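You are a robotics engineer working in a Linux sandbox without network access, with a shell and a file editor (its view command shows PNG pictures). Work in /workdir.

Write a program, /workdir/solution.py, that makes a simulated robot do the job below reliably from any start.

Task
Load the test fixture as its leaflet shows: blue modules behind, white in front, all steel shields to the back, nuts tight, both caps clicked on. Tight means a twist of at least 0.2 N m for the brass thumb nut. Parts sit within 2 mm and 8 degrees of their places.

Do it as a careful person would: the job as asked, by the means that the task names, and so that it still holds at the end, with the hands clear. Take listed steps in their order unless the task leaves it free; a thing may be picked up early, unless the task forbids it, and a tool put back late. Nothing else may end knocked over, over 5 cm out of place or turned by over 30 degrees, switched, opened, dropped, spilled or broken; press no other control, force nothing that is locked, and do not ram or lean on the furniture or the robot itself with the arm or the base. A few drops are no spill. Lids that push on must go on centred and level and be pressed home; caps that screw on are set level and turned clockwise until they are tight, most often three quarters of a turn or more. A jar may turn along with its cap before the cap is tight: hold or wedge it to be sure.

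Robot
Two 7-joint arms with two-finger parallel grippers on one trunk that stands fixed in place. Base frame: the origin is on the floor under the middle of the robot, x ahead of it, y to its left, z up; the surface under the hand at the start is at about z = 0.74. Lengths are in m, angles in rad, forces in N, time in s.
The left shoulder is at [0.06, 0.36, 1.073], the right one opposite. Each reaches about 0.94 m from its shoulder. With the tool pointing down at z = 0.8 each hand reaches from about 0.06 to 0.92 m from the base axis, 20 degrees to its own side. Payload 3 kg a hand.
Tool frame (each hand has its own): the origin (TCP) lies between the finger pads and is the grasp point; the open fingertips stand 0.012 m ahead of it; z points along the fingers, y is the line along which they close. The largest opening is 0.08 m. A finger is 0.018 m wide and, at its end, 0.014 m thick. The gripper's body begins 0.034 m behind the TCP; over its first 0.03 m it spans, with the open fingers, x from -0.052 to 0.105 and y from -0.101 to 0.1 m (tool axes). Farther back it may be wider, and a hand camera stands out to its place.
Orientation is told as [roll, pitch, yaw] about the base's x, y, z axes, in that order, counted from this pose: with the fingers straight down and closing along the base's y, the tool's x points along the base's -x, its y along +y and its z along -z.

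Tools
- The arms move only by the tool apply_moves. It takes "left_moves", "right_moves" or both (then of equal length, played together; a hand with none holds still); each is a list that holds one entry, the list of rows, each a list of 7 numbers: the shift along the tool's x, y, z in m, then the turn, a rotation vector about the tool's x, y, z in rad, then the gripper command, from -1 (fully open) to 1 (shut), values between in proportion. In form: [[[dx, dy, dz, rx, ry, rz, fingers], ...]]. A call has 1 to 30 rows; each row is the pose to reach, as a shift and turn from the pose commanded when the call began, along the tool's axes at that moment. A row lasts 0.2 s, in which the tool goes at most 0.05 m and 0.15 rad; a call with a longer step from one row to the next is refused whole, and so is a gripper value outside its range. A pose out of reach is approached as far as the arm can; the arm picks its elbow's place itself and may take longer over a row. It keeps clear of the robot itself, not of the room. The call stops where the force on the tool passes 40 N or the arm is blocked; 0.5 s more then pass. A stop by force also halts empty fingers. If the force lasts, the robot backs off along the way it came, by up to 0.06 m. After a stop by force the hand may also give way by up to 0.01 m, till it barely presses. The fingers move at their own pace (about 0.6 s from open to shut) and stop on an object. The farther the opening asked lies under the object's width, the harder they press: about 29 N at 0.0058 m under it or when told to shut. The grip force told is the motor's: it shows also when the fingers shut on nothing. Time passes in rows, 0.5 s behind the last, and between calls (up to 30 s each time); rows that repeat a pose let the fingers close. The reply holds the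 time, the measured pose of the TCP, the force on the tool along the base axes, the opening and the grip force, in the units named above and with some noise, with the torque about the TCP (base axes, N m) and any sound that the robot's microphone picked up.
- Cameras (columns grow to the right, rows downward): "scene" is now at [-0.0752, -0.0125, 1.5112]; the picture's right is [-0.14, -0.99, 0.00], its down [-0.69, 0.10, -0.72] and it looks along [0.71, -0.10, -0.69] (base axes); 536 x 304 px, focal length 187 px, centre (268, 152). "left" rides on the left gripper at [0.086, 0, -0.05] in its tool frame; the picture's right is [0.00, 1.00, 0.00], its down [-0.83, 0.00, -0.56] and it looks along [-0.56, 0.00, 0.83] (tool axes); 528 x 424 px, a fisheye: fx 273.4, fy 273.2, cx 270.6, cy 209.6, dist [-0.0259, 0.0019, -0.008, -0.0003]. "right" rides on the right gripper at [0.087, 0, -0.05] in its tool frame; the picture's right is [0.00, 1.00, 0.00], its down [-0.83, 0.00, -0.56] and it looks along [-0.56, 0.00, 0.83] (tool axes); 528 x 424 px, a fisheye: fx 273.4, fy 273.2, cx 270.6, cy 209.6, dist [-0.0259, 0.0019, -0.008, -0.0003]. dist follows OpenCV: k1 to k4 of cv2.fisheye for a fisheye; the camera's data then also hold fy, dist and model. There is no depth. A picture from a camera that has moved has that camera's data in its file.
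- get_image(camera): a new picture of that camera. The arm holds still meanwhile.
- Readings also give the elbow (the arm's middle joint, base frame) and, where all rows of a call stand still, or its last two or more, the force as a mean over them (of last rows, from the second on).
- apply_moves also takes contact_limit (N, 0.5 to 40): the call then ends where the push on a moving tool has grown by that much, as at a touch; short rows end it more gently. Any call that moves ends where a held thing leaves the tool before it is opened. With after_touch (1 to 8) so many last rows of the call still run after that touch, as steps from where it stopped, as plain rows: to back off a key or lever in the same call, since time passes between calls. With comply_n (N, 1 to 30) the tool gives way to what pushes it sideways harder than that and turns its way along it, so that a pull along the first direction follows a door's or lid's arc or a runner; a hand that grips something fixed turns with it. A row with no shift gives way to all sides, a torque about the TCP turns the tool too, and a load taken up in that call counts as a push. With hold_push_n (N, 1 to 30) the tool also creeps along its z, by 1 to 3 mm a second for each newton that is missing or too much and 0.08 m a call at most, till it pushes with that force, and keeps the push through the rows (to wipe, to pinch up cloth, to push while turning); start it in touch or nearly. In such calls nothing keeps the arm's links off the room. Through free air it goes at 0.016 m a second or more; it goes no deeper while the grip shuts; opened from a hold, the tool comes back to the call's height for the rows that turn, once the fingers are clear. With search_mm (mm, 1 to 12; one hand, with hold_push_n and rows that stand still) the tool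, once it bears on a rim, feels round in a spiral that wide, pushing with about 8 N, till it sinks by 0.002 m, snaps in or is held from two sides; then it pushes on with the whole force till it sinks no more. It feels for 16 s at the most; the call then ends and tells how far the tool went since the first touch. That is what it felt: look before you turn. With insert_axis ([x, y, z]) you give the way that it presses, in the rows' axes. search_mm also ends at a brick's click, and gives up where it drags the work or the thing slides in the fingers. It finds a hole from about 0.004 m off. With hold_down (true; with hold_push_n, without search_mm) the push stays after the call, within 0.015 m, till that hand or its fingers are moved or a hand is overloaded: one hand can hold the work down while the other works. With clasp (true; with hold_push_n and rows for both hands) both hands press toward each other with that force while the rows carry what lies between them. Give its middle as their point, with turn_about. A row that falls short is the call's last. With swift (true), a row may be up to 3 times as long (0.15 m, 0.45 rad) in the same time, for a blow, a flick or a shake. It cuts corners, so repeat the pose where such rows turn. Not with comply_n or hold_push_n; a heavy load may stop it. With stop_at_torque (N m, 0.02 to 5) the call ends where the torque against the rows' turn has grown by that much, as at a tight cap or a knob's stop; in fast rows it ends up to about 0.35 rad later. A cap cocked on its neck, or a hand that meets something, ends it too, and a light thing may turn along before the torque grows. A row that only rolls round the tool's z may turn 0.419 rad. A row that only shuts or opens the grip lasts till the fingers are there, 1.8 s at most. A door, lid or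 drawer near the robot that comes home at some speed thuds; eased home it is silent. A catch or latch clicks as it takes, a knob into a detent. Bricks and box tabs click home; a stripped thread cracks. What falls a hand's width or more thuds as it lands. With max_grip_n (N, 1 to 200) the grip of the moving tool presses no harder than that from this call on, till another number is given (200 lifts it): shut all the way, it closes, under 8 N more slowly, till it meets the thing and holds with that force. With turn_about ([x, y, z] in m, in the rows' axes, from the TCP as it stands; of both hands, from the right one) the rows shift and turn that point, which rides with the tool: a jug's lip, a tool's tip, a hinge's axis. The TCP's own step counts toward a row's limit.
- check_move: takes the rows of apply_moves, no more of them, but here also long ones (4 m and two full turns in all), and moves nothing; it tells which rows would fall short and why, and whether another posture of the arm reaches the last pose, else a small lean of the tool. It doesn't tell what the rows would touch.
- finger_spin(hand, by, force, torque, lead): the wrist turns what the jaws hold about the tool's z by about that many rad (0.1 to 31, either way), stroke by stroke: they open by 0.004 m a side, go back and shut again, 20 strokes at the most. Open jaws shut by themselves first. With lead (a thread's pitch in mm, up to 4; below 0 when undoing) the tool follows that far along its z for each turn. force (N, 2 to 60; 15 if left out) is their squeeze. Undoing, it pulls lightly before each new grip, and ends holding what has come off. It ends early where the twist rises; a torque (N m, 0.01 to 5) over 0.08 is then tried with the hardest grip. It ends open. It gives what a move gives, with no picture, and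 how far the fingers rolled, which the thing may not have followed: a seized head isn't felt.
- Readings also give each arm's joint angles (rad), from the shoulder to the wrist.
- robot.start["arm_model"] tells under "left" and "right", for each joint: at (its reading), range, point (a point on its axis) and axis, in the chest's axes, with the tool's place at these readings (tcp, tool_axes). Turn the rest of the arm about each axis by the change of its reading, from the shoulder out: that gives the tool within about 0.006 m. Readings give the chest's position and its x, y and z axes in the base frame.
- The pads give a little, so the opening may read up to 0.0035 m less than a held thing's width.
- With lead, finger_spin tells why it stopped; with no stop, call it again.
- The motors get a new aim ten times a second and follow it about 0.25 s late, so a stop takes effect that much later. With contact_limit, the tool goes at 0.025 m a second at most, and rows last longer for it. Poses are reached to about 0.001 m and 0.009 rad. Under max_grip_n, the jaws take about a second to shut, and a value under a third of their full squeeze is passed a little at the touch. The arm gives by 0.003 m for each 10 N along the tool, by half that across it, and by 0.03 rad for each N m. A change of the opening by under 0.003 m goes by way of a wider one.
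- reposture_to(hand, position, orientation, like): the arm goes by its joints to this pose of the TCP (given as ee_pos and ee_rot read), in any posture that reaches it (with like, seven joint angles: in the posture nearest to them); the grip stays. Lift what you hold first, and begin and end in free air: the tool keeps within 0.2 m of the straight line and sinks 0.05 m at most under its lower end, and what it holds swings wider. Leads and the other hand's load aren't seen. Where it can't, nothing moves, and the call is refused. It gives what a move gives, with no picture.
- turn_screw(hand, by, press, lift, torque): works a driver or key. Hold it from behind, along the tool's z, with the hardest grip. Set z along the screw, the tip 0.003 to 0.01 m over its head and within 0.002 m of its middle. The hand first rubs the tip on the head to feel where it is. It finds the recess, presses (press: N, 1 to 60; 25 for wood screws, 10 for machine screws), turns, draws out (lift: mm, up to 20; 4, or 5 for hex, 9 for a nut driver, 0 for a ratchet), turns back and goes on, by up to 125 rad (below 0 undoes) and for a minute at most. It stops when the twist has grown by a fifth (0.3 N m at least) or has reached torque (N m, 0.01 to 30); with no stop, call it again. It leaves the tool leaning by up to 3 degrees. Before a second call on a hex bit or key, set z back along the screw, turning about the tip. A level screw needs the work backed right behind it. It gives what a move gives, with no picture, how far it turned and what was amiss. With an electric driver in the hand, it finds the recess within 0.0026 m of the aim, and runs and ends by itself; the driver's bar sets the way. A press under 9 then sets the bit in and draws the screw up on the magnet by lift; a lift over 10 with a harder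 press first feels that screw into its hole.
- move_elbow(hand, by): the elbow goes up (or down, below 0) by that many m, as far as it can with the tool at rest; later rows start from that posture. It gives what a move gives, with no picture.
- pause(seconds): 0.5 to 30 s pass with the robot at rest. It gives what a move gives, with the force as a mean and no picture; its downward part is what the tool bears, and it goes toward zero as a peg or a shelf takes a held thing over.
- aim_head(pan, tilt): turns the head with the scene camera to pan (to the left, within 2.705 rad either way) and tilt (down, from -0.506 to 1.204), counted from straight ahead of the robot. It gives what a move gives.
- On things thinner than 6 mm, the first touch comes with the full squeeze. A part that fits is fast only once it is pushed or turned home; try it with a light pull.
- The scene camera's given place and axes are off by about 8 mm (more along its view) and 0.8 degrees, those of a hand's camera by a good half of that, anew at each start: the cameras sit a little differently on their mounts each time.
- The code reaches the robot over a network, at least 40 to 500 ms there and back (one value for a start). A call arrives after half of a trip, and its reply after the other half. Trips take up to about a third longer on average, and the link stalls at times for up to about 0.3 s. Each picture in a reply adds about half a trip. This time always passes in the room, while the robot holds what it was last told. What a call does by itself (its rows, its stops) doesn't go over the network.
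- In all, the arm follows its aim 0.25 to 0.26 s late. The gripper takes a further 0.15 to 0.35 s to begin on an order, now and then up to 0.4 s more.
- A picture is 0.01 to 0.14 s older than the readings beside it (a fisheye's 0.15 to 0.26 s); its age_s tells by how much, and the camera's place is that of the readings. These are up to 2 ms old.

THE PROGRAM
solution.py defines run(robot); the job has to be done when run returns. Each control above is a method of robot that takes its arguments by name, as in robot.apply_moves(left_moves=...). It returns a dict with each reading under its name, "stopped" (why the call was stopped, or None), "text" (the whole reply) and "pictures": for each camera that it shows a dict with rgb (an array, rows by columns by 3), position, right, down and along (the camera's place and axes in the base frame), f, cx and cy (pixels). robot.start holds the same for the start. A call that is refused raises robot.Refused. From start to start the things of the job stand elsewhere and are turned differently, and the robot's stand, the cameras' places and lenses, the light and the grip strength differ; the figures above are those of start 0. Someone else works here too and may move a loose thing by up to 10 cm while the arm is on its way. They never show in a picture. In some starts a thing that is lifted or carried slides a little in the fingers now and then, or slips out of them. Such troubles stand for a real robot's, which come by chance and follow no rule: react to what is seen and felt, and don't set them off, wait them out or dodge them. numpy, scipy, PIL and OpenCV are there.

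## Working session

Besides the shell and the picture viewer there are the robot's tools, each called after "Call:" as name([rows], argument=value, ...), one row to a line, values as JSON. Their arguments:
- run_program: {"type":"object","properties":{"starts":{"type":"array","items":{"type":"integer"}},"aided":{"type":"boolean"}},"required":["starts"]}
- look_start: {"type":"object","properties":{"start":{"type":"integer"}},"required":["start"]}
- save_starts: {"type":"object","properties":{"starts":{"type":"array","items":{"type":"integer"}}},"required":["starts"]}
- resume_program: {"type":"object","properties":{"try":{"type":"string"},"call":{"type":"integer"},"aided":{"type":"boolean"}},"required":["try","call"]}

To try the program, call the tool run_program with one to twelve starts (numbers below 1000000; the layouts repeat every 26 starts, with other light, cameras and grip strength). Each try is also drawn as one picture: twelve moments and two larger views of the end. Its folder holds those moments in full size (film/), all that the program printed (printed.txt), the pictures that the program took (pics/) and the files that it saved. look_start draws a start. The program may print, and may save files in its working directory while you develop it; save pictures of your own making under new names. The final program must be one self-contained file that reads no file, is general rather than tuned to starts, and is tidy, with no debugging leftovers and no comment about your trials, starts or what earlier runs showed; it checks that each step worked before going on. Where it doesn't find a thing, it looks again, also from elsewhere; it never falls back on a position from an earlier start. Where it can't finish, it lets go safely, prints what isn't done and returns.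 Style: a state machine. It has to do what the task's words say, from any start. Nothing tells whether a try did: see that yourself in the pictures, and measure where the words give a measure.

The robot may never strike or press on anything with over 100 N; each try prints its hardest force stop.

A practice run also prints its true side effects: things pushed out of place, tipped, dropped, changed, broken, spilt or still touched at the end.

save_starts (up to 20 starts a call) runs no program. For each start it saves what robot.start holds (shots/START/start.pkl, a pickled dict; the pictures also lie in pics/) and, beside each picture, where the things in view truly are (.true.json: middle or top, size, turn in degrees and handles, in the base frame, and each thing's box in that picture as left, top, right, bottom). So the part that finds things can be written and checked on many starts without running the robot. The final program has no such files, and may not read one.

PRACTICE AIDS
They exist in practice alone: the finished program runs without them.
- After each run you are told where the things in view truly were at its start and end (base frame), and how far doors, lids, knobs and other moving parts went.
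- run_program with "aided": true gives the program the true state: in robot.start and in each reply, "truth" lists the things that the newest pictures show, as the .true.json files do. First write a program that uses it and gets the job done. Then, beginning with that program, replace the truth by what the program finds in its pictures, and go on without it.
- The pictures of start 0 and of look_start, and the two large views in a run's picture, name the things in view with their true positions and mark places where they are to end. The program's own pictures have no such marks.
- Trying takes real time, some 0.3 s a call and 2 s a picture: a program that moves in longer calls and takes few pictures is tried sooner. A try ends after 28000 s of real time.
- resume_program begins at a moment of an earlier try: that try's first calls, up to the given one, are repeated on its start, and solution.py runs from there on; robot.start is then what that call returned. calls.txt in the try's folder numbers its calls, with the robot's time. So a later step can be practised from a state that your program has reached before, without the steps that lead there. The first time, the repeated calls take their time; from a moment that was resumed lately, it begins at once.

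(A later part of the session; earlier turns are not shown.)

View /workdir/view/a.png

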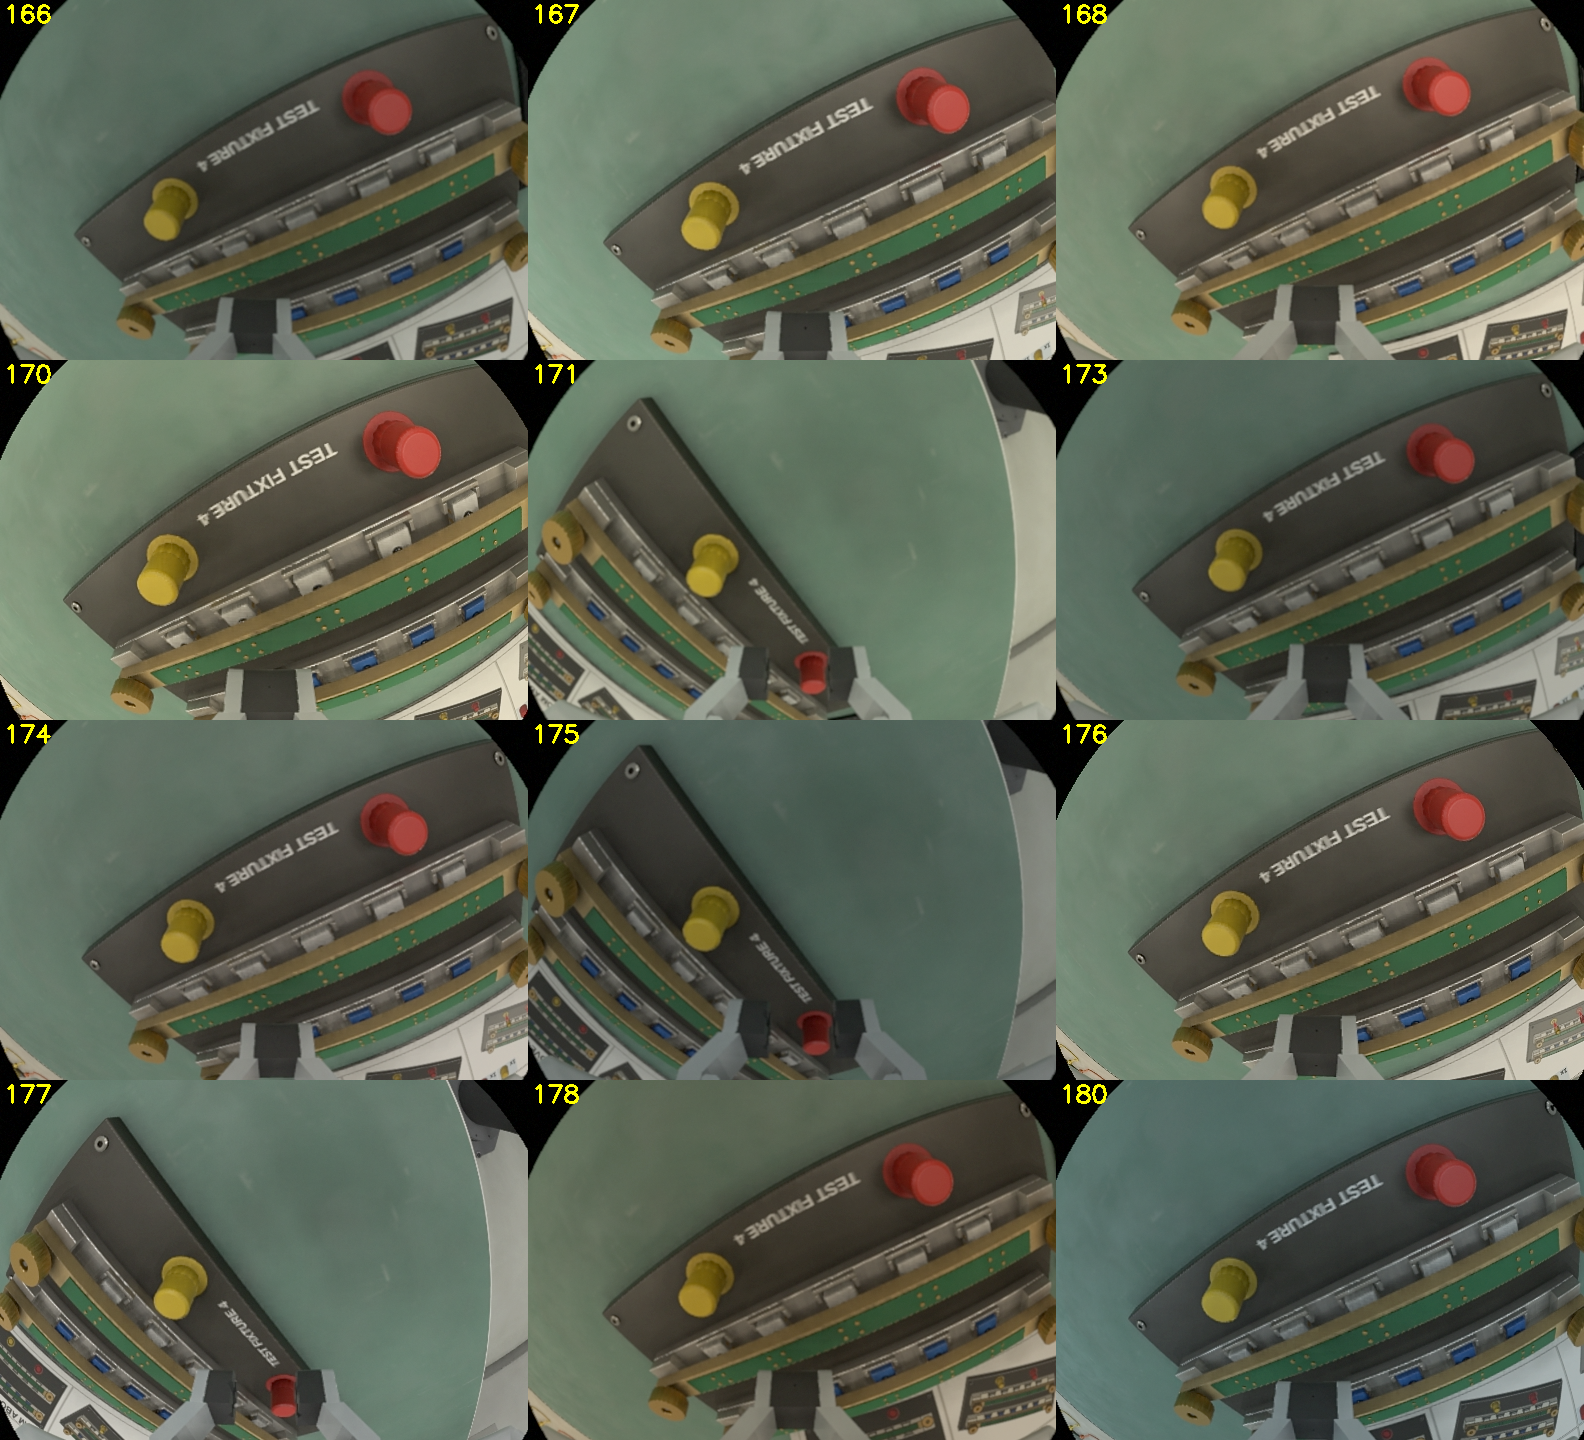

